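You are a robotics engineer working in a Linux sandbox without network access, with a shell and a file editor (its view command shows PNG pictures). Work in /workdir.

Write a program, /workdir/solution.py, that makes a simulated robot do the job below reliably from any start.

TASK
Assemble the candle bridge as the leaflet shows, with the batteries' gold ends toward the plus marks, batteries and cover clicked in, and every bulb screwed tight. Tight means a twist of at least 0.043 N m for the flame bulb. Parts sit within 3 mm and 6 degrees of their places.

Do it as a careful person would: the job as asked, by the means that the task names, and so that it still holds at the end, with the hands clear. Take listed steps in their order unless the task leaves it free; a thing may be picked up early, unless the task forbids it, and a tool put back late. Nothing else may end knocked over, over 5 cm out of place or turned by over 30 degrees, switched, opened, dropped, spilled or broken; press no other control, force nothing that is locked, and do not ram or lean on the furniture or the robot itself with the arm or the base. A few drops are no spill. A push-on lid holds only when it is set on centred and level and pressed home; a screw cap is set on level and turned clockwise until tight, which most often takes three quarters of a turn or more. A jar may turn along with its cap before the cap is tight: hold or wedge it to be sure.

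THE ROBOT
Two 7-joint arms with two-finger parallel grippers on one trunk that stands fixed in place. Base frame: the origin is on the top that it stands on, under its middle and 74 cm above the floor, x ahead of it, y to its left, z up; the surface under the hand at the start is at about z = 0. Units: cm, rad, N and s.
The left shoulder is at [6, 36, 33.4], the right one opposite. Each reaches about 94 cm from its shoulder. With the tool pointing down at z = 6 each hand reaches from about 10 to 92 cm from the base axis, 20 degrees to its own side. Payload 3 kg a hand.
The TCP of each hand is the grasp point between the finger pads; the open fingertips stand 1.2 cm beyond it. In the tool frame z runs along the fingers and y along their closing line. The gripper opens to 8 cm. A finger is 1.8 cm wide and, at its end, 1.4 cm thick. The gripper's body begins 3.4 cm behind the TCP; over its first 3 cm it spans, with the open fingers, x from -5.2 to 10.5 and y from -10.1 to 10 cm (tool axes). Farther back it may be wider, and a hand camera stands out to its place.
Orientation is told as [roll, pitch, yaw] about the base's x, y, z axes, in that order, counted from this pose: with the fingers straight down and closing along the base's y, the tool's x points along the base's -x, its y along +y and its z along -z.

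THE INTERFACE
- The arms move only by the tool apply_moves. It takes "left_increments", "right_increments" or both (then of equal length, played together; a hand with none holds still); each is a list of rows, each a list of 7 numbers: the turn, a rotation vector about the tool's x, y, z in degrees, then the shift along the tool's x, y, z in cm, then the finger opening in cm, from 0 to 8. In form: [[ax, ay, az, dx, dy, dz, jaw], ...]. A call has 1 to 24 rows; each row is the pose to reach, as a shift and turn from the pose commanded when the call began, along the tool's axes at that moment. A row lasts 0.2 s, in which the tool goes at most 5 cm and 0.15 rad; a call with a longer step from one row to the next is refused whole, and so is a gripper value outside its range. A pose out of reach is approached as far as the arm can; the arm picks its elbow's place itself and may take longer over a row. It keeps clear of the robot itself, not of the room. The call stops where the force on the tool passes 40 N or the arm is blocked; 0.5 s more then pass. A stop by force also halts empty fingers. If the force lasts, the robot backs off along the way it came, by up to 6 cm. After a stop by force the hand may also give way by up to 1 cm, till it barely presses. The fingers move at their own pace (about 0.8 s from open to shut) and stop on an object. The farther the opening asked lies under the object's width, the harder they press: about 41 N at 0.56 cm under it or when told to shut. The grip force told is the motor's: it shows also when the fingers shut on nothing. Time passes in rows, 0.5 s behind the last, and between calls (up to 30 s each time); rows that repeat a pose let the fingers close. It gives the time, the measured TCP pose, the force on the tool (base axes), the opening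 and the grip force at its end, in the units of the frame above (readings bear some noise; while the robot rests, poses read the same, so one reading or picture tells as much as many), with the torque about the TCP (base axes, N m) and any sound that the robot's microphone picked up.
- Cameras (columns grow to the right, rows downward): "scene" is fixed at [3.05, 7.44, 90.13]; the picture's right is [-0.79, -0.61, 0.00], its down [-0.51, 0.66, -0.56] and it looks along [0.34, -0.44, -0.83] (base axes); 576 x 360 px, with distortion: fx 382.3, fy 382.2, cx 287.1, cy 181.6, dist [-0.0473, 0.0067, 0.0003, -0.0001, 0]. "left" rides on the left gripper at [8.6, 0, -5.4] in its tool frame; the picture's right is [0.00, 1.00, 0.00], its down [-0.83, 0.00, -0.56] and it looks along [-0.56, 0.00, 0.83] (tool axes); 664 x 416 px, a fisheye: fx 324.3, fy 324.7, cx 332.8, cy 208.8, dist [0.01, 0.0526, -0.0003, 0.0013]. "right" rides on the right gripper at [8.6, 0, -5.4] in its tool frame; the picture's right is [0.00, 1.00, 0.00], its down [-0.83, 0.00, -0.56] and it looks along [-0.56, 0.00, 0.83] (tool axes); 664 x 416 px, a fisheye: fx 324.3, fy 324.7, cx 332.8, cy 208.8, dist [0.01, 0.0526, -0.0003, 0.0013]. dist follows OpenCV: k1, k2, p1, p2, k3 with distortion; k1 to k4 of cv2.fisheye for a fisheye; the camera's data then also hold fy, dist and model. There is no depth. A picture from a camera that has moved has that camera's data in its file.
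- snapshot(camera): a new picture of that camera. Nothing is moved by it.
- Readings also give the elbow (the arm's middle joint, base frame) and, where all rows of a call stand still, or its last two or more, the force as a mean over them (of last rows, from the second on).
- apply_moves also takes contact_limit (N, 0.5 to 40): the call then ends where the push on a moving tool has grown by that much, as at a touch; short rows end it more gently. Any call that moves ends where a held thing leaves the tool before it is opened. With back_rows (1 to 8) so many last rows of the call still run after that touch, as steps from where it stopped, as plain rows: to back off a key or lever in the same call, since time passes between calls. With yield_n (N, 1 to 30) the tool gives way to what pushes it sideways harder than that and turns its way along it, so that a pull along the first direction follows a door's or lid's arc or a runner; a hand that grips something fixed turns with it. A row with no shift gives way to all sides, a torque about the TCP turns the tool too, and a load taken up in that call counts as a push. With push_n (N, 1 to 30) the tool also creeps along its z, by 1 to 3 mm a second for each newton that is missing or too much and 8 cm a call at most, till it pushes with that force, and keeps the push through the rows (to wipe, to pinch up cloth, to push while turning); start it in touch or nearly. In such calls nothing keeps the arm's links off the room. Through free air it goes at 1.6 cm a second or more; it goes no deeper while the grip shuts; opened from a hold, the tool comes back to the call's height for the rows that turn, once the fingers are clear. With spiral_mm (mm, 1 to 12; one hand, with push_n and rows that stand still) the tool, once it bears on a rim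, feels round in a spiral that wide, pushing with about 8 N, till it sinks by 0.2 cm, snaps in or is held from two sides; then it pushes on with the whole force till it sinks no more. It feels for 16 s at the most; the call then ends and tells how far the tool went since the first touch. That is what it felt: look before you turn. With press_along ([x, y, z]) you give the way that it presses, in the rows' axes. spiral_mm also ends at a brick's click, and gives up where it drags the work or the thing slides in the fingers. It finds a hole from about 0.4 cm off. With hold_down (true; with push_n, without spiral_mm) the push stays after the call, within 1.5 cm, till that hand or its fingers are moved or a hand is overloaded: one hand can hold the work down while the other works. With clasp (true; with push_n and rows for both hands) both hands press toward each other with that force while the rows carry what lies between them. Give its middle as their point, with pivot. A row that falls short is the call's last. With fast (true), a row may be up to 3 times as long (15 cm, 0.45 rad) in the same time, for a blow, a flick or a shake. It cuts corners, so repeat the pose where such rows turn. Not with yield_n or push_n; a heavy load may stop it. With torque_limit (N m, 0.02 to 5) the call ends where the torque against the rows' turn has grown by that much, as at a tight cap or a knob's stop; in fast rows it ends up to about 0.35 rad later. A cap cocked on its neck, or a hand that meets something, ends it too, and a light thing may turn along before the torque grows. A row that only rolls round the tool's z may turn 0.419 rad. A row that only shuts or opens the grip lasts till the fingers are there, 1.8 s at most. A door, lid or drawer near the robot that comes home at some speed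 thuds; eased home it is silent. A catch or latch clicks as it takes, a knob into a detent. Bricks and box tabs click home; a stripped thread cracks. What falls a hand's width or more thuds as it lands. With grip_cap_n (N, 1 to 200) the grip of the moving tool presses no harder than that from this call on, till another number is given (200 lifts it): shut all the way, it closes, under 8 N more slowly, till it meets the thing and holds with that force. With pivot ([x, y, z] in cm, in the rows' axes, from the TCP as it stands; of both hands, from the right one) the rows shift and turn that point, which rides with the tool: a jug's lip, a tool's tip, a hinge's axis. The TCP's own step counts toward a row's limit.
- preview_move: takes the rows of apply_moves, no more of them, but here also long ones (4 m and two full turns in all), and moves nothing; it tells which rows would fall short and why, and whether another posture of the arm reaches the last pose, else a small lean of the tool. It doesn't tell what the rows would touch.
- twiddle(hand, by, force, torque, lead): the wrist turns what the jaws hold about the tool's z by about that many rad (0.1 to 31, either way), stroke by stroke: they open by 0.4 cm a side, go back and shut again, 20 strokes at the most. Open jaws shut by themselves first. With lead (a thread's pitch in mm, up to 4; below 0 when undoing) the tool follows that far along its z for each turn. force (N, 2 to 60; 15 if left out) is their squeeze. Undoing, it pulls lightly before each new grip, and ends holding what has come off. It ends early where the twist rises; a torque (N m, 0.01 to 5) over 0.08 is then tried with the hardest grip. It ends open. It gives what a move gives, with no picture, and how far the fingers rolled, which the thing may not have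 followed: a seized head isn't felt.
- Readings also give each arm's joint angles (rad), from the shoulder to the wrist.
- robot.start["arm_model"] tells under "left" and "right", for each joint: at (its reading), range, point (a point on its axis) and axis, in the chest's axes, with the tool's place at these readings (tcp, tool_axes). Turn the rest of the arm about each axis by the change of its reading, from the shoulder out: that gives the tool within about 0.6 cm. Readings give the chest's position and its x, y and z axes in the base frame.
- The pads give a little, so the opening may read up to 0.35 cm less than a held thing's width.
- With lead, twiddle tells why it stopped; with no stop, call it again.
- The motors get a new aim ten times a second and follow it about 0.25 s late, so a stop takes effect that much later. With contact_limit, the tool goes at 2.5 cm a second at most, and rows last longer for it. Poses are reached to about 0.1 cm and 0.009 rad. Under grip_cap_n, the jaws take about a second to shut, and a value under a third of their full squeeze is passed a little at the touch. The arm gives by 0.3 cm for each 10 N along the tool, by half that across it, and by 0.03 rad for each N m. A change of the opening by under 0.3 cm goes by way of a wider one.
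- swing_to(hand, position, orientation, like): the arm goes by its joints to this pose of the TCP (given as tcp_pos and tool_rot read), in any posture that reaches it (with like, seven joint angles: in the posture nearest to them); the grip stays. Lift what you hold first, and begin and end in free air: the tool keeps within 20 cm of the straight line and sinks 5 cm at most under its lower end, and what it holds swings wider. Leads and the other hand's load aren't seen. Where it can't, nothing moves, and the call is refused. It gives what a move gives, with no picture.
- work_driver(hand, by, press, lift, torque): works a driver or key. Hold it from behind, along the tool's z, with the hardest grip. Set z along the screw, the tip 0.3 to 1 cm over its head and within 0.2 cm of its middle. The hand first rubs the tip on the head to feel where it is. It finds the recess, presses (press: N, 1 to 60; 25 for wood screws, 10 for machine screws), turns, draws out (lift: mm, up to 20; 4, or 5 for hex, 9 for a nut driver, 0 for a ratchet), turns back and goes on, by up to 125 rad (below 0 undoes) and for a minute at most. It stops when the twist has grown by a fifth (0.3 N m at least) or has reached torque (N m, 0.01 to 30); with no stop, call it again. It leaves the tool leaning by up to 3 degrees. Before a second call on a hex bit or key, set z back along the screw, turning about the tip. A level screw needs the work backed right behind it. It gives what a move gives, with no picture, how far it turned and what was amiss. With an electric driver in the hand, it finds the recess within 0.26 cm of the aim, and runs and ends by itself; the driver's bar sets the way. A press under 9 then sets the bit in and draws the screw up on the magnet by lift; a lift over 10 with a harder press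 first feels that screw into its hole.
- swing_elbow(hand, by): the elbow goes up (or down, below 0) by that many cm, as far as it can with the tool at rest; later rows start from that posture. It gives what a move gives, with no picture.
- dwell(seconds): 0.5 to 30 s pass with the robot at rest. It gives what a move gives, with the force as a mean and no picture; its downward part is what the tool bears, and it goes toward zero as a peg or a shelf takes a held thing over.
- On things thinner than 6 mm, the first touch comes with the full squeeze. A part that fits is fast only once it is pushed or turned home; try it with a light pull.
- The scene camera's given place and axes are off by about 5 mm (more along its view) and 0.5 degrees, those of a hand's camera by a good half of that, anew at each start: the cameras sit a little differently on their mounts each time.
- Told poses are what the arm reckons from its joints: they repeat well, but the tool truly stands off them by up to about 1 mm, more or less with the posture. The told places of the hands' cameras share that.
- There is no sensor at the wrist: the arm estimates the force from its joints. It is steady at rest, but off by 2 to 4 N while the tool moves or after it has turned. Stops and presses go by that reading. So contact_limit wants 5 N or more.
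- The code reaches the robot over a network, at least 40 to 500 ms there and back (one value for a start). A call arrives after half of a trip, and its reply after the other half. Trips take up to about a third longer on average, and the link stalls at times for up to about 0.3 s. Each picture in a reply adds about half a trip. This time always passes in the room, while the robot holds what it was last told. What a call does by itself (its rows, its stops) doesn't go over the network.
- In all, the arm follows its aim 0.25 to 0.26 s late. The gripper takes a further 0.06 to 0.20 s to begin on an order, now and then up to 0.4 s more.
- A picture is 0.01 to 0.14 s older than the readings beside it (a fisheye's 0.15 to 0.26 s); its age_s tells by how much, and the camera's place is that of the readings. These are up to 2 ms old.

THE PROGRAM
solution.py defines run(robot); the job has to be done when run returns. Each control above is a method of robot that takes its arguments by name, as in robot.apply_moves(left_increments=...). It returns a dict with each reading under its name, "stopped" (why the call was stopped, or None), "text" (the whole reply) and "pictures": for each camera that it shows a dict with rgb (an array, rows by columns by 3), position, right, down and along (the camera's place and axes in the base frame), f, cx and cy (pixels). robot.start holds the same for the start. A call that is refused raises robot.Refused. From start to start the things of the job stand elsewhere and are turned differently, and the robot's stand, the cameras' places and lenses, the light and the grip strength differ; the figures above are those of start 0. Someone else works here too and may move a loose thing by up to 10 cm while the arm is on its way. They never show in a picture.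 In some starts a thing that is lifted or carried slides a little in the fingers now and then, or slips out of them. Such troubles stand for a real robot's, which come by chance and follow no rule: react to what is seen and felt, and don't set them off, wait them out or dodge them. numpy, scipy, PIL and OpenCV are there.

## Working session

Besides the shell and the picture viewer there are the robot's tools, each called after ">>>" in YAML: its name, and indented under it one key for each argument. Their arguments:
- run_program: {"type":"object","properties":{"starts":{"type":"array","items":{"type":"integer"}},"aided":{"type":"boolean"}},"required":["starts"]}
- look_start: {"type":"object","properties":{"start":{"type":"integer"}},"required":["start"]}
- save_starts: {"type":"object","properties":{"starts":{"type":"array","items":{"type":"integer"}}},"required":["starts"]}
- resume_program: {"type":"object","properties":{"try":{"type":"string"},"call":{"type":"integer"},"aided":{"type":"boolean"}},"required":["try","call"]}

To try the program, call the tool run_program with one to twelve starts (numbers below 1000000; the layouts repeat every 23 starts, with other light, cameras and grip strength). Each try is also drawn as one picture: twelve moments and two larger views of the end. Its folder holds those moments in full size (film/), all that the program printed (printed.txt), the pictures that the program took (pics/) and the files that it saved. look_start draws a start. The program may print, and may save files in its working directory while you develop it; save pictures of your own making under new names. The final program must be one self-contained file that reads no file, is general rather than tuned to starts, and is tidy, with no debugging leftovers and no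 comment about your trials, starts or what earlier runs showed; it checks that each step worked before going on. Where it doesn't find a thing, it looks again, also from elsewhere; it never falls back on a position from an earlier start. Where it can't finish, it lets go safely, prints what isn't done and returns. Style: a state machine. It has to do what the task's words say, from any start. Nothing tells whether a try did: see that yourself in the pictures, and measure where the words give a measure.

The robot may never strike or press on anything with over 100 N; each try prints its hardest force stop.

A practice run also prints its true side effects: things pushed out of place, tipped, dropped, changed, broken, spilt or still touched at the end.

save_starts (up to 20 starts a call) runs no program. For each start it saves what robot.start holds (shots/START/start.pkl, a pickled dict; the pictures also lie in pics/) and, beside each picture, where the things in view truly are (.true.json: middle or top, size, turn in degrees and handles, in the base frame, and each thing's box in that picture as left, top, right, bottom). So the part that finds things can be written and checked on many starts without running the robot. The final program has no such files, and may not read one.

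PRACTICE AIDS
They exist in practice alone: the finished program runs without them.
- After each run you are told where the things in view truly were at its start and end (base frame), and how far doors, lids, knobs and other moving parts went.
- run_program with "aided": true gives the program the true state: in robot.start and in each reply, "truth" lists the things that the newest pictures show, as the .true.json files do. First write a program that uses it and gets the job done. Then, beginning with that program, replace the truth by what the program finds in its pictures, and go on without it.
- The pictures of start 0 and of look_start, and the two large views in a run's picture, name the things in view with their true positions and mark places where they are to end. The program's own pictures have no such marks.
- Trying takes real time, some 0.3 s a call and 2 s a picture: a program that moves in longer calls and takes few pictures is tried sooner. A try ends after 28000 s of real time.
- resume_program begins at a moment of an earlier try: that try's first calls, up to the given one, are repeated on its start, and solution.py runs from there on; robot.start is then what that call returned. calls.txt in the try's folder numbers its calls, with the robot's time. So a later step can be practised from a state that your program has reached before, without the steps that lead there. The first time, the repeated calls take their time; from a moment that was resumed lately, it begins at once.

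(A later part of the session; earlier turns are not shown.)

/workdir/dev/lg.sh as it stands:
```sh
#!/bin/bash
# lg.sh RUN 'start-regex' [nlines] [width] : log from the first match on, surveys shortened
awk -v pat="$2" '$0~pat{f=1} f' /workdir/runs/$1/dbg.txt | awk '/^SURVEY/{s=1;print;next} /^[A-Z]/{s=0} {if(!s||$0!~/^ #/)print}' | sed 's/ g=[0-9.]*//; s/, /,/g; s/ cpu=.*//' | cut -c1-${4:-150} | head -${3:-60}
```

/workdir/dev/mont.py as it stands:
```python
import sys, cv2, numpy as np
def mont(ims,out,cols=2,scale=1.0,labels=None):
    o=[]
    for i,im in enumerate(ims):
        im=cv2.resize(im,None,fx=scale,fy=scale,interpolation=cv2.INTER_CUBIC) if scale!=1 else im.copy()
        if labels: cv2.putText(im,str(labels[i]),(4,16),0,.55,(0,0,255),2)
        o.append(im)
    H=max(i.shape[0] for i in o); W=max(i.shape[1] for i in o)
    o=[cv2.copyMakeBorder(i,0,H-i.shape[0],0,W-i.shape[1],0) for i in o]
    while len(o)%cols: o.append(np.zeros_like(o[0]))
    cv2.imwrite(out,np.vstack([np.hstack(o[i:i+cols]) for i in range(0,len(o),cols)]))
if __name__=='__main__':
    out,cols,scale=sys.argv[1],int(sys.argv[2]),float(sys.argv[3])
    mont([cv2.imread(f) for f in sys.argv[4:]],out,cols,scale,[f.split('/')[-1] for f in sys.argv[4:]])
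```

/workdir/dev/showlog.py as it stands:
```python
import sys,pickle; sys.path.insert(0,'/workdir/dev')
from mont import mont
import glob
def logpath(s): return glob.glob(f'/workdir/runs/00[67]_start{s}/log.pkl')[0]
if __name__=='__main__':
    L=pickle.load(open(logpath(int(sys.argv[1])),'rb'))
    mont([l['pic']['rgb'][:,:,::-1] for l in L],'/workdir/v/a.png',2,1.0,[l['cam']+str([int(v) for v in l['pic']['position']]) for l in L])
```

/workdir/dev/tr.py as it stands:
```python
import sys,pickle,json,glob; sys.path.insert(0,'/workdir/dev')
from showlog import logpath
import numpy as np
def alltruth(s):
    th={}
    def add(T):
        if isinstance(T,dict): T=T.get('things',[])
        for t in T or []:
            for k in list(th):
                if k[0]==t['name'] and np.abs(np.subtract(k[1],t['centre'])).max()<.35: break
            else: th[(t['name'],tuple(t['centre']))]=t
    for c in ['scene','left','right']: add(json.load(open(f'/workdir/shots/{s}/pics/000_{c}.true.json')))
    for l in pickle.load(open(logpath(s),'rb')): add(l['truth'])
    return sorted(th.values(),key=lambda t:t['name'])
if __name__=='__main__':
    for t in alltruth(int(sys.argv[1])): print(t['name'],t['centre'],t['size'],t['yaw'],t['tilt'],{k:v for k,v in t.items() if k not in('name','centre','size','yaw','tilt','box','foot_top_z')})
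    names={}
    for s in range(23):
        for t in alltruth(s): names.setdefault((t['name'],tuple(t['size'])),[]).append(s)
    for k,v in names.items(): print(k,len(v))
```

```bash
cd /workdir && dev/lg.sh 029_start120 'CHECK battery at -3' 70 170
```

```text
CHECK battery at -3 cm
 #74 snap 15 
   bridge agree=0.68 p=[30.71,-36.65,-0.02] err=[0.01,-0.05,-0.02] tilt=0 yaw=-89.9/-90.0
   battery ev=0.45 ag=0.84 p=[27.12,-33.76,3.27] ax=[-0.02,-1.0,0.03]  off=[0.0,0.1,0.7]
PRESS battery at -3 cm
 #75 swing l t=146 p=[24.15,-8.2,32.66] r=[-0.54,0.55,-2.84] F=[-1.4,-2.0,0.0] o=5.56 [0.3,0.4,1.2,1.8,-0.7,1.9,-1.0] 
 #76 swing l t=150 p=[31.89,-36.02,15.82] r=[-0.14,-0.29,-0.24] F=[-3.3,-1.8,3.9] o=5.56 [0.7,0.9,0.8,1.4,-1.0,0.9,1.5] 
 #77 swing l t=151 p=[29.14,-35.57,13.9] r=[-0.02,-0.33,-0.51] F=[-2.9,-3.6,3.0] o=5.56 [0.7,0.9,0.8,1.5,-1.1,0.9,1.4] 
 #78 swing l t=152 p=[27.61,-34.15,10.81] r=[0.0,-0.26,-0.52] F=[-3.1,-3.4,3.8] o=5.56 [0.7,1.0,0.8,1.5,-1.1,0.9,1.4] 
 #79 apply l t=155 p=[27.63,-34.13,10.8] r=[0.0,-0.26,-0.52] F=[-3.3,-3.4,3.4] o=0.0  
 #80 apply* l t=157 p=[27.53,-34.12,7.73] r=[0.0,-0.26,-0.53] F=[-0.2,0.2,-0.9] o=0.0  
 #81 apply* l t=161 p=[27.49,-34.24,5.17] r=[-0.0,-0.26,-0.52] F=[0.1,-0.5,7.3] o=0.0  ['heard: snap']
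 #82 apply l t=162 p=[27.73,-34.09,7.44] r=[0.0,-0.26,-0.53] F=[0.6,0.0,-1.1] o=0.0  
 #83 apply l t=163 p=[27.77,-34.04,12.37] r=[0.0,-0.26,-0.53] F=[-0.4,0.9,-0.4] o=5.98  
CHECK battery at -3 cm
 #85 snap 16 
   bridge agree=0.79 p=[30.71,-36.65,-0.01] err=[0.01,-0.05,-0.01] tilt=0 yaw=-89.9/-90.0
   battery ev=0.49 ag=0.68 p=[27.12,-33.82,2.39] ax=[0.02,-1.0,-0.0]  off=[0.02,0.04,-0.2]
CHOOSE battery at -3 cm
   right cost=4.8 battery at [60.1,-75.1,1.3] grip=0 seat
LOOK battery at +3 cm
 #86 swing l t=169 p=[28.99,-36.13,15.26] r=[-0.05,-0.32,-0.55] F=[-0.6,0.4,-0.3] o=5.98 [0.7,0.9,0.8,1.5,-1.0,0.9,1.3] 
 #87 swing l t=171 p=[26.55,-23.9,34.01] r=[-0.11,-0.22,-0.09] F=[-1.3,-1.6,1.3] o=5.98 [0.3,0.3,1.1,1.9,-0.5,1.0,1.5] 
 #88 swing l t=173 p=[55.61,-0.36,31.79] r=[0.18,-0.26,0.18] F=[-1.5,-2.3,0.2] o=5.98 [0.5,0.2,0.2,1.9,-0.4,1.1,1.1] 
 #89 swing l t=176 p=[65.33,34.68,39.26] r=[0.23,-0.22,0.53] F=[-2.4,-2.3,2.5] o=5.98 [0.7,0.1,-0.6,1.8,-0.3,1.2,0.7] 
 #90 swing l t=178 p=[52.9,68.09,43.21] r=[0.12,-0.07,0.88] F=[-3.1,-5.0,2.0] o=5.98 [0.7,-0.0,-1.3,1.8,-0.1,1.3,0.4] 
 #91 swing l t=181 p=[25.67,88.1,38.72] r=[-0.06,0.14,1.2] F=[-4.5,-4.8,4.1] o=5.98 [1.2,-0.1,-2.4,1.8,-0.0,1.4,0.0] 
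 #92 swing r t=185 p=[60.06,-75.1,15.15] r=[-0.0,0.0,1.21] F=[2.1,2.2,1.2] o=3.04 [-0.5,0.6,-0.1,1.7,0.1,0.8,-1.9] 
 #94 snap 17 
   battery ev=0.61 ag=0.76 p=[60.12,-74.95,1.29] ax=[-0.94,0.35,0.0] err=[0.02,-0.15,-0.01] tilt=0 
 #95 apply* r t=190 p=[60.14,-74.95,9.1] r=[-0.0,0.0,1.21] F=[-0.1,-0.1,-0.1] o=5.94  
 #97 snap 18 
   battery ev=0.54 ag=0.81 p=[60.12,-74.93,1.29] ax=[-0.94,0.35,0.0] err=[0.02,-0.13,-0.01] tilt=0 
 #98 apply* r t=193 p=[60.11,-74.9,6.16] r=[0.0,-0.0,1.21] F=[-0.9,0.0,0.6] o=5.94  
PICK battery at +3 cm
 #99 apply* r t=196 p=[60.12,-74.94,2.17] r=[-0.0,0.0,1.21] F=[0.4,0.2,1.2] o=5.94  
 #100 apply r t=198 p=[60.11,-74.94,2.13] r=[-0.0,0.0,1.21] F=[0.6,0.1,1.0] o=4.96  
 #101 apply r t=199 p=[60.07,-74.95,8.09] r=[-0.0,0.0,1.21] F=[0.2,-0.1,-1.2] o=4.96  
 #103 snap 19 
   held d=[-0.02,-0.05,-0.07] rot=[-0.01,-0.0,-0.0] ev=0.25 ag=0.81 err=[0.06,-0.08,0.04] tilt=0
CARRY battery at +3 cm
 #104 swing r t=208 p=[47.3,-91.7,43.16] r=[1.06,-0.67,-1.62] F=[1.1,-1.4,1.3] o=4.96 [-1.8,0.2,0.9,1.9,1.5,0.4,-1.0] 
 swing_to REFUSED : it found no way there; nothing moved [53.0,-57.2,15.4] [-1.78,0.71,1.32,2.33,2.16,0.01,-0.33]
 #105 swing r t=210 p=[52.66,-78.35,24.7] r=[1.02,0.18,-1.88] F=[-0.2,-1.9,3.7] o=0.99 [-1.7,0.4,1.0,2.1,1.8,0.3,-0.7] ['heard: thud','stopped (right hand): the held thin
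  TROUBLE stopped (right hand): the held thing left the tool; the commanded pose is now the measured one
RECOVER battery at +3 cm
 #107 apply r t=213 p=[52.67,-78.35,24.71] r=[1.02,0.18,-1.88] F=[-0.1,-2.2,3.0] o=3.0  
CHOOSE battery at +3 cm
SURVEY battery at +3 cm
   bridge agree=0.76 p=[30.68,-36.76,0.06] err=[-0.02,-0.16,0.06] tilt=0 yaw=-90.0/-90.0
   battery ev=0.00 ag=0.24 p=[27.08,-39.56,2.66] ax=[0.0,-1.0,0.0]  
CHOOSE battery at +3 cm
SURVEY battery at +3 cm
   bridge agree=0.77 p=[30.7,-36.76,0.06] err=[0.0,-0.16,0.06] tilt=0 yaw=-89.9/-90.0
   battery ev=0.01 ag=0.18 p=[27.11,-39.56,2.66] ax=[0.0,-1.0,0.0]  
CHOOSE battery at +3 cm
SURVEY battery at +3 cm
   bridge agree=0.76 p=[30.7,-36.78,0.04] err=[-0.0,-0.18,0.04] tilt=0 yaw=-90.0/-90.0
   battery ev=0.00 ag=0.16 p=[27.1,-39.59,2.64] ax=[0.0,-1.0,0.0]  
CHOOSE battery at +3 cm
SURVEY battery at +3 cm
   bridge agree=0.74 p=[30.68,-36.79,0.04] err=[-0.02,-0.19,0.04] tilt=0 yaw=-89.9/-90.0
   battery ev=0.00 ag=0.20 p=[27.08,-39.6,2.64] ax=[0.0,-1.0,0.0]  
CHOOSE battery at +3 cm
SURVEY battery at +3 cm
   bridge agree=0.73 p=[30.67,-36.75,0.06] err=[-0.03,-0.15,0.06] tilt=0 yaw=-89.9/-90.0
   battery ev=0.00 ag=0.22 p=[27.08,-39.55,2.66] ax=[0.0,-1.0,0.0]  
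CHOOSE battery at +3 cm
SURVEY battery at +3 cm
FINISH battery at +3 cm
```

```bash
cd /workdir && cat dev/lib.py && ls runs/029_start137/pics | head -20 && cat src/d_view.py
```

```text
import sys,glob,pickle,time,json; sys.path.insert(0,'/workdir/dev')
for f in sorted(glob.glob('/workdir/src/*.py'),key=lambda f:f.split('/')[-1].replace('_','0')): exec(compile(open(f).read(),f,'exec'))
from mont import mont
from showlog import logpath
from tr import alltruth
np.set_printoptions(precision=3,suppress=True,linewidth=170)
def toolpose(r,h): return Pose(vec(*r[h+'_tcp_pos']),Rotation.from_euler('xyz',r[h+'_tool_rot']).as_matrix()@TOOL_DOWN)
def views(path,cams=None,tint=True):
    L=pickle.load(open(path,'rb')); cams={} if cams is None else cams; V=[]
    for l in L:
        h=l['cam']; t=toolpose(l['reply'],h)
        if h not in cams: cams[h]=Camera(l['pic'],t)
        v=View(l['pic']['rgb'],cams[h],t,l['reply'][h+'_opening']); v.hand=h; v.tag=l.get('tag',''); V.append(v)
        if tint: cams[h].tints.append(table_tint(v.rgb))
    return V,cams
def draw(v,things,sc=2,others=(),crop=None,gam=.7):
    im=cv2.resize((255*(v.rgb[:,:,::-1]/255.)**gam).astype(np.uint8),None,fx=sc,fy=sc,interpolation=cv2.INTER_CUBIC)
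    for t in things:
        f=t if isinstance(t,Trace) else trace(v,t,[o for o in others if o is not t],3)
        if not f: continue
        pl,st=f.match(np.zeros(len(f.points)),1.)
        for p,e,s in zip(f.pixels,pl,st): cv2.circle(im,tuple(np.round(((p+.5)*sc-.5)*8).astype(int).tolist()),8,(0,255,0) if abs(e)<.6 and s>.15 else (0,0,255),-1,cv2.LINE_AA,3)
    if crop: im=im[crop[1]*sc:crop[3]*sc,crop[0]*sc:crop[2]*sc]
    return im
def survey(s):
    V,cams=views(logpath(s)); m,b=pickle.load(open(f'/workdir/dev/cal{s}.pkl','rb'))
    for h in cams: cams[h].mount=Pose(*m[h])
    return V,cams,Thing(BRIDGE,Pose(*b))
def zoom(v,things,centre,r=40,size=360,others=()):
    c=np.clip(v.project(centre),r,(664-r,416-r)).astype(int); sc=max(2,round(size/2/r))
    return cv2.resize(draw(v,things,sc,others,crop=(c[0]-r,c[1]-r,c[0]+r,c[1]+r)),(size,size),interpolation=cv2.INTER_AREA)
KINDS={k.name:k for k in (COVER,BATTERY,SLEEVE,RING,BULB)}
def world(s):
    m,l,P,cov=pickle.load(open(f'/workdir/dev/world{s}.pkl','rb'))
    return Thing(MAT,Pose(*m)),Thing(LEAFLET,Pose(*l)),[Thing(KINDS[k],Pose(*p)) for k,p in P],cov
def ck(run,n=None):
    fs=sorted(glob.glob(f'/workdir/runs/{run}/ck*.pkl'),key=lambda f:int(f.split('ck')[-1][:-4]))
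    return pickle.load(open(fs[-1] if n is None else [f for f in fs if int(f.split('ck')[-1][:-4])<=n][-1],'rb'))
def scene_from(w,cov=None):
    S=Scene(Thing(BRIDGE,Pose(*w['bridge'])),Thing(MAT,Pose(*w['mat'])),Thing(LEAFLET,Pose(*w['leaflet']))); S.stale=False
    for k,p,a in w['loose']: S.loose.append(Thing(KINDS[k],Pose(*p))); S.loose[-1].set_aside=a
    for x,f in zip(S.seats,w['seats']): x.filled,x.fast,x.done=f
    if cov:
        S.clutter.covered=cov
        for c in cov: S.clutter.gaps[c]=CELL*(ndimage.distance_transform_edt(~cov[c])-ndimage.distance_transform_edt(cov[c]))
    return S
def looks(run):
    L=pickle.load(open(f'/workdir/runs/{run}/looks.pkl','rb')); c=ck(run); cams={}
    for h,d in c['cams'].items(): cams[h]=object.__new__(Camera); vars(cams[h]).update(d,told=Pose(*d['told']),mount=Pose(*d['mount']))
    fs=[f for f in sorted(glob.glob(f'/workdir/runs/{run}/pics/*.png'),key=lambda f:int(f.split('/')[-1].split('_')[0])) if not f.split('/')[-1].startswith('000')]
    def view(i):
        l=L[i]; v=View(cv2.imread(fs[i])[:,:,::-1].copy(),cams[l['hand']],Pose(*l['tool']),l['opening'],l['held'] and Thing(KINDS[l['held'][0]],Pose(*l['held'][1]))); v.log=l; return v
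    return L,view
def planner_from(run,n=None):
    c=ck(run,n); d=c['start']; S=scene_from(c['world'],c['cov']); ch=Pose(np.array(d['chest position']),np.array(d['chest axes']).T)
    return S,Planner(S,{h:Arm(d['arm_model'][h],ch) for h in HANDS})
000_left.json
000_left.png
000_right.json
000_right.png
000_scene.json
000_scene.png
006_left.json
006_left.png
010_left.json
010_left.png
018_right.json
018_right.png
022_right.json
022_right.png
026_right.json
026_right.png
029_right.json
029_right.png
033_right.json
033_right.png


# ---------------------------------------------------------------- pictures

# Hue (degrees) and saturation of each colour once the table's tint is taken out: none, full, full, none.
COLOURS = {
    "red": ((-16, -8, 9, 15), (0.35, 0.48, 1.0, 1.1)),
    "gold": ((37, 40.5, 60, 75), (0.2, 0.33, 1.0, 1.1)),
    "amber": ((33.5, 36, 40.5, 43), (0.25, 0.36, 0.6, 0.72)),
    "dark wood": ((0, 5, 23, 27), (0.12, 0.2, 1.0, 1.1)),
    "green": ((115, 130, 156, 168), (0.25, 0.34, 1.0, 1.1)),
    "blue": ((222, 229, 245, 260), (0.12, 0.2, 1.0, 1.1)),
    "mat": ((95, 120, 165, 185), (0.08, 0.14, 1.0, 1.1)),
    "blue mat": ((200, 212, 240, 255), (0.12, 0.18, 1.0, 1.1)),
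    "grey": ((-50, -45, 325, 330), (-0.2, -0.1, 0.14, 0.22)),
}


def ramp(values, corners):
    return np.interp(values, corners, (0, 1, 1, 0)).astype(np.float32)


def table_tint(rgb):
    """The colour of the bright, nearly grey surface that fills most of a picture."""
    pixels = rgb[:int(0.67 * len(rgb)):4, ::4].reshape(-1, 3) + 1.0
    logs = np.log(pixels)
    tints = logs - logs.mean(1, keepdims=True)
    bright = (pixels.mean(1) >= np.median(pixels.mean(1))) & (pixels.max(1) < 250)
    tint = np.zeros(3)
    for width in (0.3, 0.08):
        alike = bright & (norm(tints - tint) < width)
        if alike.any():
            tint = np.median(tints[alike], 0)
    return tint


class Camera:
    """A hand's fisheye camera: its lens, its tint, and how it sits on the tool."""

    def __init__(self, picture, tool):
        u, _, vt = np.linalg.svd(np.array([picture["right"], picture["down"], picture["along"]]).T)
        self.told = self.mount = tool.inverse().times(Pose(vec(*picture["position"]), u @ vt))
        self.focal, self.centre = vec(picture["f"], picture["fy"]), vec(picture["cx"], picture["cy"])
        angles = np.linspace(0, 1.6, 800)
        self.lens = angles, angles * np.polyval([*picture["dist"][::-1], 1], angles ** 2)
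        self.tints = []


class View:
    """A picture from a hand's camera; `held` is the part in its fingers, in the tool's frame."""

    def __init__(self, rgb, camera, tool, opening, held=None):
        self.rgb, self.camera, self.tool, self.opening, self.held = rgb, camera, tool, opening, held
        self.smooth = cv2.GaussianBlur(rgb.astype(np.float32), (0, 0), 0.8)

    @property
    def pose(self):
        return self.tool.times(self.camera.mount)

    def project(self, points):
        q = self.pose.local(points)
        off_axis = norm(q[..., :2]) + 1e-9
        bent = np.interp(np.arctan2(off_axis, q[..., 2]), *self.camera.lens)
        return q[..., :2] * (bent / off_axis)[..., None] * self.camera.focal + self.camera.centre

    def on_level(self, pixels, z):
        """Where the rays of the pixels meet a level plane."""
        m = (pixels - self.camera.centre) / self.camera.focal
        angle = np.interp(norm(m), *self.camera.lens[::-1])[..., None]
        rays = np.concatenate([unit(m) * np.sin(angle), np.cos(angle)], -1) @ self.pose.R.T
        return self.pose.p + rays * (z - self.pose.p[2]) / np.minimum(rays[..., 2:], -0.05)

    @functools.lru_cache(maxsize=72)
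    def colour(self, name):
        """How much each pixel is of the named colour, from 0 to 1."""
        if name == "open":
            return self.past_fingers()
        if name == "hsv":
            hsv = cv2.cvtColor(self.smooth * np.exp(-np.median(self.camera.tints, 0)).astype(np.float32), cv2.COLOR_RGB2HSV)
            hsv[..., 0] = (hsv[..., 0] + 40) % 360 - 40
            hsv[..., 2] /= np.percentile(hsv[::4, ::4, 2], 85)
            return hsv
        hue, saturation, value = np.moveaxis(self.colour("hsv"), -1, 0)
        if name == "glare":
            return ramp(self.smooth[..., :2].min(-1), (232, 246, 300, 301))
        if name == "black":
            return ramp(value, (-2, -1, 0.33, 0.48)) * ramp(saturation, (-2, -1, 0.14, 0.24))
        if name == "white":
            return ramp(value, (0.35, 0.5, 9, 10)) * self.colour("grey")
        if name == "things":
            return 1 - np.maximum.reduce([self.colour(bare) for bare in ("grey", "mat", "blue mat")])
        hues, saturations = COLOURS[name]
        share = ramp(hue, hues) * ramp(saturation, saturations)
        return np.maximum(share, 0.8 * self.colour("glare")) if name == "gold" else share

    def past_fingers(self):
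        """1 where the picture shows the room, 0 where it shows the gripper or what that holds."""
        height, width = self.rgb.shape[:2]
        mask = np.ones((height, width), np.uint8)
        bodies = [(solid.corners + vec(0, self.opening / 2, 0)) * vec(1, side, 1) for solid in FINGER for side in (1, -1)]
        for corners in bodies + ([self.held.pose.apply(self.held.kind.corners)] if self.held else []):
            cv2.fillConvexPoly(mask, cv2.convexHull(self.project(self.tool.apply(corners)).round().astype(np.int32)), 0)
        palm = self.project(self.tool.apply([[2.0, y, -3.4] for y in np.linspace(-10, 10, 21)]))
        cv2.fillPoly(mask, [np.vstack([palm, [[width + 99, height + 99], [-99, height + 99]]]).astype(np.int32)], 0)
        return cv2.erode(mask, np.ones((7, 7), np.uint8), borderValue=0).astype(np.float32)

    @staticmethod
    def sample(image, pixels):
        count = pixels.size // 2
        grid = np.zeros((count // 256 + 1, 256, 2), np.float32)
        grid.reshape(-1, 2)[:count] = pixels.reshape(-1, 2)
        values = cv2.remap(image, grid, None, cv2.INTER_LINEAR)
        return values.reshape(-1, *image.shape[2:])[:count].reshape(*pixels.shape[:-1], *image.shape[2:])

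    def colour_at(self, name, points):
        return self.sample(self.colour(name), self.project(points))

    def colours_at(self, names, pixels):
        """Each row of pixels is looked up in its own colour."""
        shares = np.zeros(pixels.shape[:-1])
        for name in set(names.tolist()) - {""}:
            shares[names == name] = self.sample(self.colour(name), pixels[names == name])
        return shares

    def shows(self, points, others=(), margin=0.1):
        visible = self.colour_at("open", points) > 0.5
        eye = self.pose.p
        rays = unit(points - eye)
        for other in others:
            near = visible & in_line(rays, other.pose.p - eye, other.kind.radius + margin)
            if near.any():
                visible[near] = ~other.hides(points[near], eye, margin)
        return visible


# ---------------------------------------------------------------- fitting shapes to pictures

class Trace:
    """The contrast that a picture has across edges expected at `points`, up to `span` pixels either way."""

    def __init__(self, view, points, tangents, outward, colours, span):
        self.view, self.points = view, points
        pixels = view.project(points)
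        slopes = (view.project(points[:, None] + 0.01 * np.eye(3)) - pixels[:, None]) / 0.01
        along = unit(np.einsum("nk,nkj->nj", tangents, slopes))
        normals = along[:, ::-1] * vec(1, -1)
        normals *= np.where(dot(np.einsum("nkj,nj->nk", slopes, normals), outward) < 0, -1, 1)[:, None]
        self.gains = np.einsum("nkj,nj->nk", slopes, normals)
        self.pixels, self.normals, self.span = pixels, normals, span
        offsets = np.arange(-span - 2, span + 2.1, 0.5)
        lines = pixels[:, None] + offsets[:, None] * normals[:, None]
        profile = sum(view.sample(view.smooth, lines + aside * along[:, None]) for aside in (-1, 0, 1)) / 3
        change = profile[:, 6:-2] - profile[:, 2:-6]
        brightness = change.mean(-1, keepdims=True)
        slope = norm(0.6 * brightness + 1.5 * (change - brightness))
        contrast = slope / (profile[:, 4:-4].mean(-1) + 60)
        share = view.colours_at(colours, lines)
        self.coloured = colours != ""
        self.drop = share[:, :-8] - share[:, 8:]
        self.strength = contrast / (contrast + 0.12) * (1 + 0.7 * self.drop)
        self.offsets = offsets[4:-4]
        before, middle, after = slope[:, :-2], slope[:, 1:-1], slope[:, 2:]
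        self.peaks = np.where((middle > before) & (middle >= after), self.strength[:, 1:-1], 0)
        self.places = self.offsets[1:-1] + np.clip(0.25 * (before - after) / np.minimum(before - 2 * middle + after, -1e-6), -0.5, 0.5)

    def match(self, expected, window):
        """The place and strength of the best edge near each expected offset."""
        merit = self.peaks * np.exp(-0.5 * ((self.places - expected[:, None]) / window) ** 2)
        best = np.arange(len(merit)), merit.argmax(1)
        return self.places[best], np.where(merit[best] > 0.01, self.peaks[best], 0)

    def support(self, expected):
        """The mean strength at the expected offsets, for each row of them."""
        columns = np.clip(2 * (expected + self.span) + 0.5, 0, len(self.offsets) - 1).astype(int)
        return self.strength.take(columns + len(self.offsets) * np.arange(len(self.points))).mean(-1)


def trace(view, thing, others=(), span=4):
    """The edges that the view should show of the thing; None if there are too few."""
    if not view.colour_at("open", thing.pose.apply(thing.kind.edges[::7, 0])).any():
        return None
    eye = view.pose.p
    points, tangents, first, second = np.moveaxis(thing.kind.edges @ thing.pose.R.T, 1, 0)
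    points = points + thing.pose.p
    toward = unit(eye - points)
    facing = dot(first, toward) > 0, dot(second, toward) > 0
    outline = facing[0] != facing[1]
    chosen = (outline | (facing[0] & (dot(first, second) < 0.5))) & (norm(cross(tangents, toward)) > 0.3)
    chosen[chosen] = view.shows(points[chosen], others)
    chosen[chosen] = ~thing.hides(points[chosen], eye, -0.03)
    if chosen.sum() < 8:
        return None
    colours = np.where(outline, thing.kind.edge_colours, "")
    return Trace(view, points[chosen], tangents[chosen], (first + second)[chosen], colours[chosen], span)


def motion_gains(found, about):
    """Pixels by which each edge moves for a shift (3 columns) and a turn about a point (3 more)."""
    return np.hstack([found.gains, cross(found.points - about, found.gains)])


def search(traces, gains, rounds=4, count=300):
    """The step, in units of its spread, that lays the edges on the most contrast."""
    random = np.random.default_rng(0)
    best = np.zeros(gains[0].shape[1])
    weights = unit(np.array([len(found.points) for found in traces], float)) ** 2
    for width in 0.45 ** np.arange(rounds):
        steps = best + width * np.vstack([np.zeros_like(best), random.normal(size=(count, len(best)))])
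        merit = sum(weight * found.support(steps @ gain.T) for weight, found, gain in zip(weights, traces, gains))
        best = steps[np.argmax(merit - 0.003 * dot(steps, steps))]
    return best


def solve(traces, gains, step, prior=0.0, windows=(2.5, 1.8, 1.3, 1.0)):
    """The least-squares step onto the nearest edges; `prior` is the step that is expected beforehand."""
    gain = np.vstack(gains)
    trust = np.concatenate([np.full(len(g), 4 / (1 + len(g) / 40)) for g in gains])
    for window in windows:
        places, strengths = np.hstack([found.match(g @ step, window) for found, g in zip(traces, gains)])
        weights = trust * strengths ** 2 / (1 + ((places - gain @ step) / (0.5 * window)) ** 2)
        step = np.linalg.solve(gain.T * weights @ gain + np.eye(len(step)), gain.T * weights @ places + prior)
    return step


def slide(thing, views, others):
    """Moves a thing that is long in its x to where its ends show best; a fit alone would cling to its long edges."""
    shifts = np.arange(-1.8, 1.8, 0.04)
    for _ in range(2):
        way = thing.pose.R[:, 0]
        traces = [found for found in (trace(view, thing, others, 50) for view in views) if found]
        merit = sum(len(found.points) * found.support(np.outer(shifts, found.gains @ way)) for found in traces)
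        thing.pose = thing.pose.shifted(way * shifts[np.argmax(merit - 0.5 * shifts ** 2)])


def fit(thing, views, spread, others=(), span=8, rough=True):
    """Moves the thing onto its edges in the views; `spread` is how far it may be off in shift and turn."""
    spread = vec(*spread)
    moved = np.zeros(6)
    for reach in ((span, 4) if rough else (4, 3)):
        traces = [found for found in (trace(view, thing, others, reach) for view in views) if found]
        if not traces:
            return False
        gains = [motion_gains(found, thing.pose.p) * spread for found in traces]
        step = solve(traces, gains, search(traces, gains) if rough else np.zeros(6), -moved)
        thing.pose = thing.pose.nudged(step * spread)
        if rough and thing.kind is COVER:
            slide(thing, views, others)
        moved, rough = moved + step, False
    return True


def pad_trace(view, span):
    """The edges of the two dark pads."""
    edges = []
    for mirror, (start, end, outward) in itertools.product((vec(1, 1, 1), vec(1, -1, 1)), PAD_EDGES):
        edges += [np.array([point + vec(0, view.opening / 2, 0), unit(end - start), outward]) * mirror
                  for point in np.linspace(start, end, 8)]
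    points, tangents, outward = np.moveaxis(np.array(edges) @ view.tool.R.T, 1, 0)
    return Trace(view, points + view.tool.p, tangents, outward, np.array(["black"] * len(edges)), span)


def mount_gains(found):
    """Pixels by which each edge moves for a shift and a turn of the camera on its tool."""
    return -(motion_gains(found, found.view.pose.p).reshape(-1, 3) @ found.view.tool.R).reshape(-1, 6)


def calibrate(views, bridge):
    """Sets each camera's mount so that the pads and the bridge appear where they do."""
    mount_spread, arm_spread = np.repeat([0.25, 0.005], 3), np.repeat([0.04, 0.001], 3)
    bridge_spread = vec(0.5, 0.5, 0.1, 0, 0, 0.02)
    cameras = list({view.camera: None for view in views})
    for camera in cameras:
        traces = [pad_trace(view, 24) for view in views if view.camera is camera][:4]
        step = search(traces, [0.2 * mount_gains(found)[:, :3] for found in traces], rounds=5, count=2000)
        camera.mount = camera.mount.shifted(0.2 * step)
    fit(bridge, views, bridge_spread, span=12)
    moved = np.zeros((1 + len(cameras) + len(views), 6))
    for windows in ((4, 3, 2), (2, 1.4, 1), (1.4, 1)):
        traces, gains = [], []
        for number, view in enumerate(views, 1 + len(cameras)):
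            for found, on_bridge in ((pad_trace(view, 5), False), (trace(view, bridge, span=5), True)):
                if found:
                    gain = np.zeros((len(found.points), *moved.shape))
                    gain[:, 0] = on_bridge * bridge_spread * motion_gains(found, bridge.pose.p)
                    gain[:, 1 + cameras.index(view.camera)] = mount_spread * mount_gains(found)
                    gain[:, number] = on_bridge * arm_spread * mount_gains(found)
                    traces.append(found)
                    gains.append(gain.reshape(len(gain), -1))
        steps = solve(traces, gains, np.zeros(moved.size), -moved.ravel(), windows).reshape(-1, 6)
        moved[:1 + len(cameras)] += steps[:1 + len(cameras)]
        bridge.pose = bridge.pose.nudged(steps[0] * bridge_spread)
        for camera, step in zip(cameras, steps[1:]):
            camera.mount = camera.mount.nudged(step * mount_spread)
```

```bash
cd /workdir && cat src/e_find.py src/f_table.py src/c_shapes.py
```

```text
# ---------------------------------------------------------------- finding things

LYING = turn(vec(0, 1, 0), np.pi / 2)


def stances(kind):
    """The ways in which the kind rests on a level surface, before any turn about the vertical."""
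    return [np.eye(3), LYING] if kind in (BATTERY, SLEEVE, BULB) else [np.eye(3)]


def likeness(kind, places, axes, views, others):
    """How well the views show the kind's colours at each of the poses, and not round about them."""
    inside, around = np.zeros((2, len(kind.probes), 2, len(places)))
    for view in views:
        near = view.shows(places, others, -1.2)
        nearness = 30 / norm(places[near] - view.pose.p)
        for row, (colour, probes) in enumerate(kind.probes.items()):
            pixels = view.project(np.concatenate(probes) @ np.swapaxes(axes[near], 1, 2) + places[near, None])
            seen = view.sample(view.colour("open"), pixels)
            shares = np.stack([seen * view.sample(view.colour(colour), pixels), seen]) * nearness[:, None]
            for sums, half in zip((inside, around), np.split(shares, 2, -1)):
                sums[row][:, near] += half.mean(-1)
    return np.mean((inside[:, 0] / (inside[:, 1] + 0.2)) * (1 - around[:, 0] / (around[:, 1] + 1e-6)), 0)


def guesses(kind, views, where, random, count=3000):
    """Resting poses that put the kind's first colour on pixels of that colour."""
    colour, (probes, _) = next(iter(kind.probes.items()))
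    places, axes = [], []
    for view in views:
        share = view.colour(colour) * view.colour("open")
        weights = np.cumsum(share * (1.01 - cv2.blur(share, (25, 25))) ** 2 + 1e-7, dtype=float)
        rows, columns = np.unravel_index(np.searchsorted(weights, random.uniform(0, weights[-1], count)), share.shape)
        R = turn(UP, random.uniform(-np.pi, np.pi, count)) @ random.choice(stances(kind), count)
        lift = 0 if kind is BRIDGE else random.choice([0, 0, 0, 0, 0.8, 1.2, 1.2, 3.4], count)
        offsets = rotate(R, random.choice(probes, count))
        heights = lift - (R[:, 2] @ kind.corners.T).min(1) * (kind is not BRIDGE) + offsets[:, 2]
        places.append(view.on_level(np.stack([columns, rows], 1), heights[:, None]) - offsets)
        axes.append(R)
    places, axes = np.concatenate(places), np.concatenate(axes)
    chosen = random.permutation(np.flatnonzero(where(places)))[:count]
    return places[chosen], axes[chosen]


def candidates(kind, views, others, where, most=30):
    """The poses at which the colours agree best, found by letting guesses wander."""
    random = np.random.default_rng(0)
    places, axes = guesses(kind, views, where, random)
    spread = vec(1, 1, 0, 0, 0, 0.12) if kind is BRIDGE else vec(0.7, 0.7, 0.3, 0.05, 0.05, 0.9 / kind.radius)
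    for width in (1, 0.7, 0.5, 0.3, 0):
        feet = places[:, 2] + (axes[:, 2] @ kind.corners.T).min(1)
        merit = likeness(kind, places, axes, views, others) - 0.04 * np.abs(feet) + 0.2 * np.minimum(feet, 0)
        best = []
        while len(best) < most and len(merit) and merit.max() > 0.1:
            best.append(merit.argmax())
            alike = axes[:, :, 2] @ axes[best[-1], :, 2]
            merit[(norm(places[:, :2] - places[best[-1], :2]) < 1.8) & ((np.abs(alike) if kind is SLEEVE else alike) > 0.5)] = 0
        if not best or not width:
            return [Thing(kind, Pose(places[i], axes[i])) for i in best]
        steps = width * spread * random.normal(size=(len(best), 50, 6)) * (np.arange(50) > 0)[:, None]
        places = (places[best, None] + steps[..., :3]).reshape(-1, 3)
        axes = from_rotvec(steps[..., 3:].reshape(-1, 3)) @ np.repeat(axes[best], 50, 0)


def evidence(thing, views, others):
    """How well edges and colours show the thing at its pose, from 0 to about 1; None if nothing would."""
    traces = [found for found in (trace(view, thing, others, 1) for view in views) if found]
    if not traces:
        return None
    strength = np.concatenate([found.strength.max(1) for found in traces]).mean()
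    drop = np.concatenate([found.drop[found.coloured].max(1) for found in traces])
    colours = likeness(thing.kind, thing.pose.p[None], thing.pose.R[None], views, others)[0]
    return np.sqrt(colours) * strength * drop.sum() / (len(drop) + 10)


def agreement(thing, views, others):
    """The share of the thing's edges that the views show right where they are expected."""
    traces = [found for found in (trace(view, thing, others, 3) for view in views) if found]
    places, strengths = np.hstack([np.zeros((2, 0)), *(found.match(np.zeros(len(found.points)), 1.5) for found in traces)])
    return np.sum((np.abs(places) < 1) & (strengths > 0.15)) / (len(places) + 8)


def at_rest(thing, slack):
    """The nearest pose in which the thing rests squarely, if it is within so many rad of one."""
    for stance in stances(thing.kind):
        up = stance[2] if stance[2, 2] or not thing.kind.is_round else unit(thing.pose.R[2] * vec(1, 1, 0))
        up = thing.pose.R @ up
        if thing.kind in (BATTERY, RING, SLEEVE) and up[2] < 0:
            up = -up
        if up[2] > np.cos(slack):
            return Pose(thing.pose.p, from_rotvec(cross(up, UP) / np.sinc(np.arccos(min(up[2], 1)) / np.pi)) @ thing.pose.R)


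def refine(thing, views, others, span=8):
    """Fits a loose part freely, then lets it rest squarely, and on the table, where it nearly does."""
    turning = 1.0 / thing.kind.radius
    if not fit(thing, views, (0.4, 0.4, 0.3, 0.08, 0.08, 0.4 * turning), others, span):
        return False
    square = at_rest(thing, 0.15)
    if square:
        thing.pose = square
        on_table = thing.foot < 0.4
        thing.pose = square.raised(-thing.foot * on_table)
        fit(thing, views, (0.3, 0.3, 0.2 * (not on_table), 0, 0, 0.2 * turning), others, rough=False)
    return True


def motion(kind, old, new):
    """The rigid motion from one pose of a part to another, without any spin of a round part about its axis."""
    R = new.R @ old.R.T
    if kind.is_round:
        a, b = old.R[:, 2], new.R[:, 2]
        R = from_rotvec(unit(cross(a, b)) * np.arccos(np.clip(a @ b, -1, 1)))
    return Pose(new.p - R @ old.p, R)


def overlap(a, b):
    """How deep two things reach into each other."""
    return -min(one.distance(other.pose.apply(other.kind.skin[:, 0])).min() for one, other in ((a, b), (b, a)))


def rules_out(known, thing):
    """Whether a thing can't be there besides a known one: it is the same one again, or reaches into it."""
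    again = known.kind is thing.kind and norm((known.pose.p - thing.pose.p)[:2]) < 1.5 * thing.kind.corners[:, 1].max()
    return again or overlap(thing, known) > 0.5


def find(kind, count, views, others, where, least):
    """Up to so many more things of the kind, besides the others; their evidence is at least `least`."""
    found, rivals = [], []
    for thing in candidates(kind, views, others, where, 8 + 3 * count):
        if refine(thing, views, others, 5) and where(thing.pose.p[None])[0]:
            thing.evidence = evidence(thing, views, others) or 0
            rivals.append(thing)
    for thing in sorted(rivals, key=lambda thing: -thing.evidence):
        known = [*others, *found]
        if (len(found) < count and thing.evidence >= least and not any(rules_out(other, thing) for other in known)
                and (evidence(thing, views, known) or 0) >= least):
            found.append(thing)
    return found


# ---------------------------------------------------------------- the table

CELL = 0.4
FLOOR = np.stack(np.meshgrid(np.arange(-12, 80, CELL), np.arange(-110, 110, CELL), [0.0], indexing="ij"), -1)[:, :, 0]
MAT = Kind("mat", [box((-17, 17), (-36, 36), (-0.02, 0), "mat", 2.0)])
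LEAFLET = Kind("leaflet", [box((0, 0.1), (-21, 21), (0, 29.7), "white", 1.0)])


def find_mat(views):
    """The green mat, which lies square to the robot."""
    points = FLOOR[::2, ::2]
    green = sum(view.colour_at("mat", points) * view.colour_at("open", points) for view in views)
    seen = sum(view.colour_at("open", points) for view in views)
    filled = ndimage.uniform_filter(green / (seen + 0.1), np.rint(np.ptp(MAT.corners[:, :2], axis=0) / (2 * CELL)).astype(int))
    mat = Thing(MAT, Pose(points[np.unravel_index(filled.argmax(), filled.shape)], np.eye(3)))
    fit(mat, views, (1.5, 1.5, 0, 0, 0, 0.01), span=30)
    return mat


def find_leaflet(views, mat):
    """The leaflet, which leans back from the far edge of the mat."""
    tries = [Thing(LEAFLET, mat.pose.times(Pose(vec(16.7, y, 0.9), turn(vec(0, 1, 0), 0.545)))) for y in np.arange(-6, 6.1, 1.2)]
    for leaflet in tries:
        fit(leaflet, views, (0.4, 0.5, 0.01, 0, 0.003, 0.02), span=12)
    return max(tries, key=lambda leaflet: evidence(leaflet, views, ()) or 0)


class Clutter:
    """Where the table bears low things that have no model here, such as racks and trays."""

    HEIGHTS = {"things": 1.3, "dark wood": 2.1}

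    def __init__(self):
        self.covered = {colour: np.zeros(FLOOR.shape[:2], bool) for colour in self.HEIGHTS}
        self.gaps = {}

    def update(self, views, others):
        """A cell is bare if any view shows it so; it takes two views to call it covered."""
        points = FLOOR.reshape(-1, 3)
        counts, shares = np.zeros(len(points)), np.ones((len(self.HEIGHTS), len(points)))
        for view in views:
            cells = np.flatnonzero(norm(points - view.pose.p) < 1.6 * view.pose.p[2])
            cells = cells[view.shows(points[cells], others, 0.25)]
            counts[cells] += 1
            for row, (colour, height) in zip(shares, self.HEIGHTS.items()):
                samples = [view.colour_at(colour, points[cells] + z * UP) for z in (0.1, 0.6 * height)]
                row[cells] = np.minimum(row[cells], np.minimum(*samples))
        for row, colour in zip(shares, self.HEIGHTS):
            covered = (row > 0.4) & ((counts > 1) | self.covered[colour].ravel())
            self.covered[colour] = ndimage.binary_opening(covered.reshape(FLOOR.shape[:2]), np.ones((2, 2)))
            self.gaps[colour] = CELL * (ndimage.distance_transform_edt(~self.covered[colour])
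                                        - ndimage.distance_transform_edt(self.covered[colour]))

    def distance(self, points, above):
        """How far the points lie from the clutter that is higher than `above`; its middle may bear pegs."""
        cells = np.clip(np.rint((points[..., :2] - FLOOR[0, 0, :2]) / CELL).astype(int), 0, np.array(FLOOR.shape[:2]) - 1)
        gaps = {colour: gaps[cells[..., 0], cells[..., 1]] for colour, gaps in self.gaps.items()}
        layers = [(gaps[colour], height) for colour, height in self.HEIGHTS.items() if height > above + 0.6]
        if above < 0.4:
            layers.append((gaps["things"] + 1.4, 3.0))
        return np.min([points[..., 2] + 9, *(np.maximum(gap, points[..., 2] - height) for gap, height in layers)], 0)


# ---------------------------------------------------------------- shapes

class Solid:
    """A convex body of one colour, with points along its edges and over its faces."""

    def __init__(self, corners, colour=None, spacing=0.5):
        corners = np.asarray(corners, float)
        hull = ConvexHull(corners)
        self.colour = colour
        self.corners = corners[hull.vertices]
        self.middle, self.half = (corners.min(0) + corners.max(0)) / 2, np.ptp(corners, axis=0) / 2
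        self.radius = norm(corners - self.middle).max()
        self.planes = np.unique(hull.equations.round(5) + 0.0, axis=0)
        normals = hull.equations[:, :3]
        edges = []
        for face, neighbours in enumerate(hull.neighbors):
            for other in neighbours[(neighbours > face) & (normals[neighbours] @ normals[face] < 0.9999)]:
                a, b = corners[np.intersect1d(hull.simplices[face], hull.simplices[other])]
                count = max(1, round(norm(b - a) / spacing))
                edges += [[a + (b - a) * (i + 0.5) / count, unit(b - a), normals[face], normals[other]]
                          for i in range(count)]
        self.edges = np.array(edges)
        triangles = corners[hull.simplices]
        areas = norm(cross(triangles[:, 1] - triangles[:, 0], triangles[:, 2] - triangles[:, 0])) / 2
        count = int(areas.sum() / spacing ** 2) + 1
        faces = np.searchsorted(np.cumsum(areas), (np.arange(count) + 0.5) * areas.sum() / count)
        shares = np.random.default_rng(0).dirichlet([1, 1, 1], count)
        self.skin = np.stack([np.einsum("nk,nkj->nj", shares, triangles[faces]), normals[faces]], 1)

    def distance(self, points):
        """How far the points lie outside, at the least; below zero inside."""
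        return (self.planes[:, :3] @ points.T + self.planes[:, 3:]).max(0)

    def hides(self, points, eye, margin):
        """Whether the body, grown by the margin, stands between each point and the eye."""
        rate = self.planes[:, :3] @ (eye - points).T + 1e-12
        crossing = (margin - self.planes[:, 3:] - self.planes[:, :3] @ points.T) / rate
        return np.where(rate < 0, crossing, 0).max(0) < np.where(rate > 0, crossing, 1).min(0)


def box(xs, ys, zs, colour=None, spacing=0.5):
    return Solid(list(itertools.product(xs, ys, zs)), colour, spacing)


def lathe(profile, colour=None, at=(0.0, 0.0), spacing=0.35, sides=24):
    """A round body along z, from pairs of height and radius."""
    angles = np.arange(sides) * 2 * np.pi / sides
    return Solid([[at[0] + r * np.cos(a), at[1] + r * np.sin(a), z] for z, r in profile for a in angles], colour, spacing)


def rod(radius, low, high, colour=None, **options):
    return lathe([(low, radius), (high, radius)], colour, **options)


def evenly(rows, count):
    """So many rows, with their points (the first entry of each) as far apart as can be."""
    chosen, gaps = [], np.full(len(rows), np.inf)
    for _ in range(count):
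        chosen.append(gaps.argmax())
        gaps = np.minimum(gaps, norm(rows[:, 0] - rows[chosen[-1], 0]))
    return rows[chosen]


class Kind:
    """The shape of a sort of thing, in its own frame; z is the axis of the round ones."""

    def __init__(self, name, solids, is_round=False):
        self.name, self.solids, self.is_round = name, solids, is_round
        self.corners = np.concatenate([solid.corners for solid in solids])
        self.radius = norm(self.corners).max()
        self.edges = np.concatenate([solid.edges for solid in solids])
        self.edge_colours = np.concatenate([[solid.colour or ""] * len(solid.edges) for solid in solids])
        self.skin = np.concatenate([solid.skin for solid in solids])
        self.hull = evenly(np.vstack([self.edges[:, 0], self.skin[:, 0]])[:, None], 150)[:, 0]
        self.probes = {}
        for colour in dict.fromkeys(solid.colour for solid in solids if solid.colour):
            skin = evenly(np.concatenate([solid.skin for solid in solids if solid.colour == colour]), 20)
            edges = evenly(self.edges[self.edge_colours == colour], 20)
            self.probes[colour] = skin[:, 0] - 0.2 * skin[:, 1], edges[:, 0] + 0.9 * unit(edges[:, 2] + edges[:, 3])


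def in_line(rays, middle, radius):
    """Whether unit rays from the origin pass through a ball."""
    return (rays @ middle) ** 2 > middle @ middle - radius ** 2


class Thing:
    """One thing of a kind, at a pose."""

    def __init__(self, kind, pose):
        self.kind, self.pose = kind, pose
        self.set_aside = 0

    @property
    def axis(self):
        return self.pose.R[:, 2]

    @property
    def foot(self):
        return self.pose.apply(self.kind.corners)[:, 2].min()

    def distance(self, points, within=4.0):
        """Distance of the points from the thing, told only up to `within`."""
        local = self.pose.R.T @ (points - self.pose.p).T
        result = np.full(len(points), within, float)
        for solid in self.kind.solids:
            near = np.flatnonzero((np.abs(local - solid.middle[:, None]) < solid.half[:, None] + within).all(0))
            result[near] = np.minimum(result[near], solid.distance(local[:, near].T))
        return result

    def hides(self, points, eye, margin=0.0):
        points, eye = self.pose.local(points), self.pose.local(eye)
        rays, hidden = unit(points - eye), np.zeros(len(points), bool)
        for solid in self.kind.solids:
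            near = in_line(rays, solid.middle - eye, solid.radius + margin)
            if near.any():
                hidden[near] |= solid.hides(points[near], eye, margin)
        return hidden


# The bridge's frame: x toward the plus marks, y from the battery box toward the posts, z up from the table.
POSTS = [vec(x, 3.5, 14.8 - 2.2 * abs(x) / 6) for x in (-12, 12, -6, 6, 0)]
POST_LENGTH, POST_RADIUS = 7.0, 0.73
BOX_Y = -3.6

BRIDGE = Kind("bridge", [
    box((-5.75, 5.75), (BOX_Y - 1.62, BOX_Y + 1.62), (1.2, 2.12), "black"),
    box((-16, 16), (-6.5, 6.5), (0, 1.2), "white", 0.8),
    *[box((x - 0.15, x + 0.15), (BOX_Y - 1.28, BOX_Y + 1.28), (2.12, 3.0), "black") for x in (-5.63, 0, 5.63)],
    *[box((x - 3, x + 3), (1, 6), (1.2, top - POST_LENGTH), "white", 0.8) for x, _, top in POSTS],
    *[rod(POST_RADIUS, top - POST_LENGTH, top - 1.2, at=(x, y), spacing=0.7, sides=16) for x, y, top in POSTS],
    *[rod(POST_RADIUS, top - 1.2, top, "gold", at=(x, y), spacing=0.5, sides=16) for x, y, top in POSTS],
    *[rod(0.46, top - 0.02, top + 0.02, at=(x, y), sides=12) for x, y, top in POSTS]])
BATTERY = Kind("battery", [rod(1.29, 0.96, 2.39, "gold"), rod(1.29, -2.39, 0.96, "green")], True)
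COVER = Kind("cover", [box((-6.2, 6.2), (-2, 2), (-1.55, 1.55), "blue"),
                       box((-6.0, 6.0), (-0.42, 0.42), (1.5, 1.58), "gold")])
RING = Kind("drip ring", [lathe([(-0.54, 1.89), (-0.44, 2.0), (0.44, 2.0), (0.54, 1.89)], "gold", sides=28),
                          rod(0.84, -0.55, 0.55)], True)
SLEEVE = Kind("sleeve", [rod(1.14, -2.88, 2.88, "red"), rod(0.82, -2.9, 2.9)], True)
BULB = Kind("bulb", [lathe([(-1.78, 0.46), (-0.72, 1.0), (0.35, 1.0), (1.55, 0.585), (2.6, 0.12)], "amber", spacing=0.3),
                     lathe([(-2.6, 0.2), (-2.35, 0.455), (-1.78, 0.455)], spacing=0.2, sides=16)], True)
```

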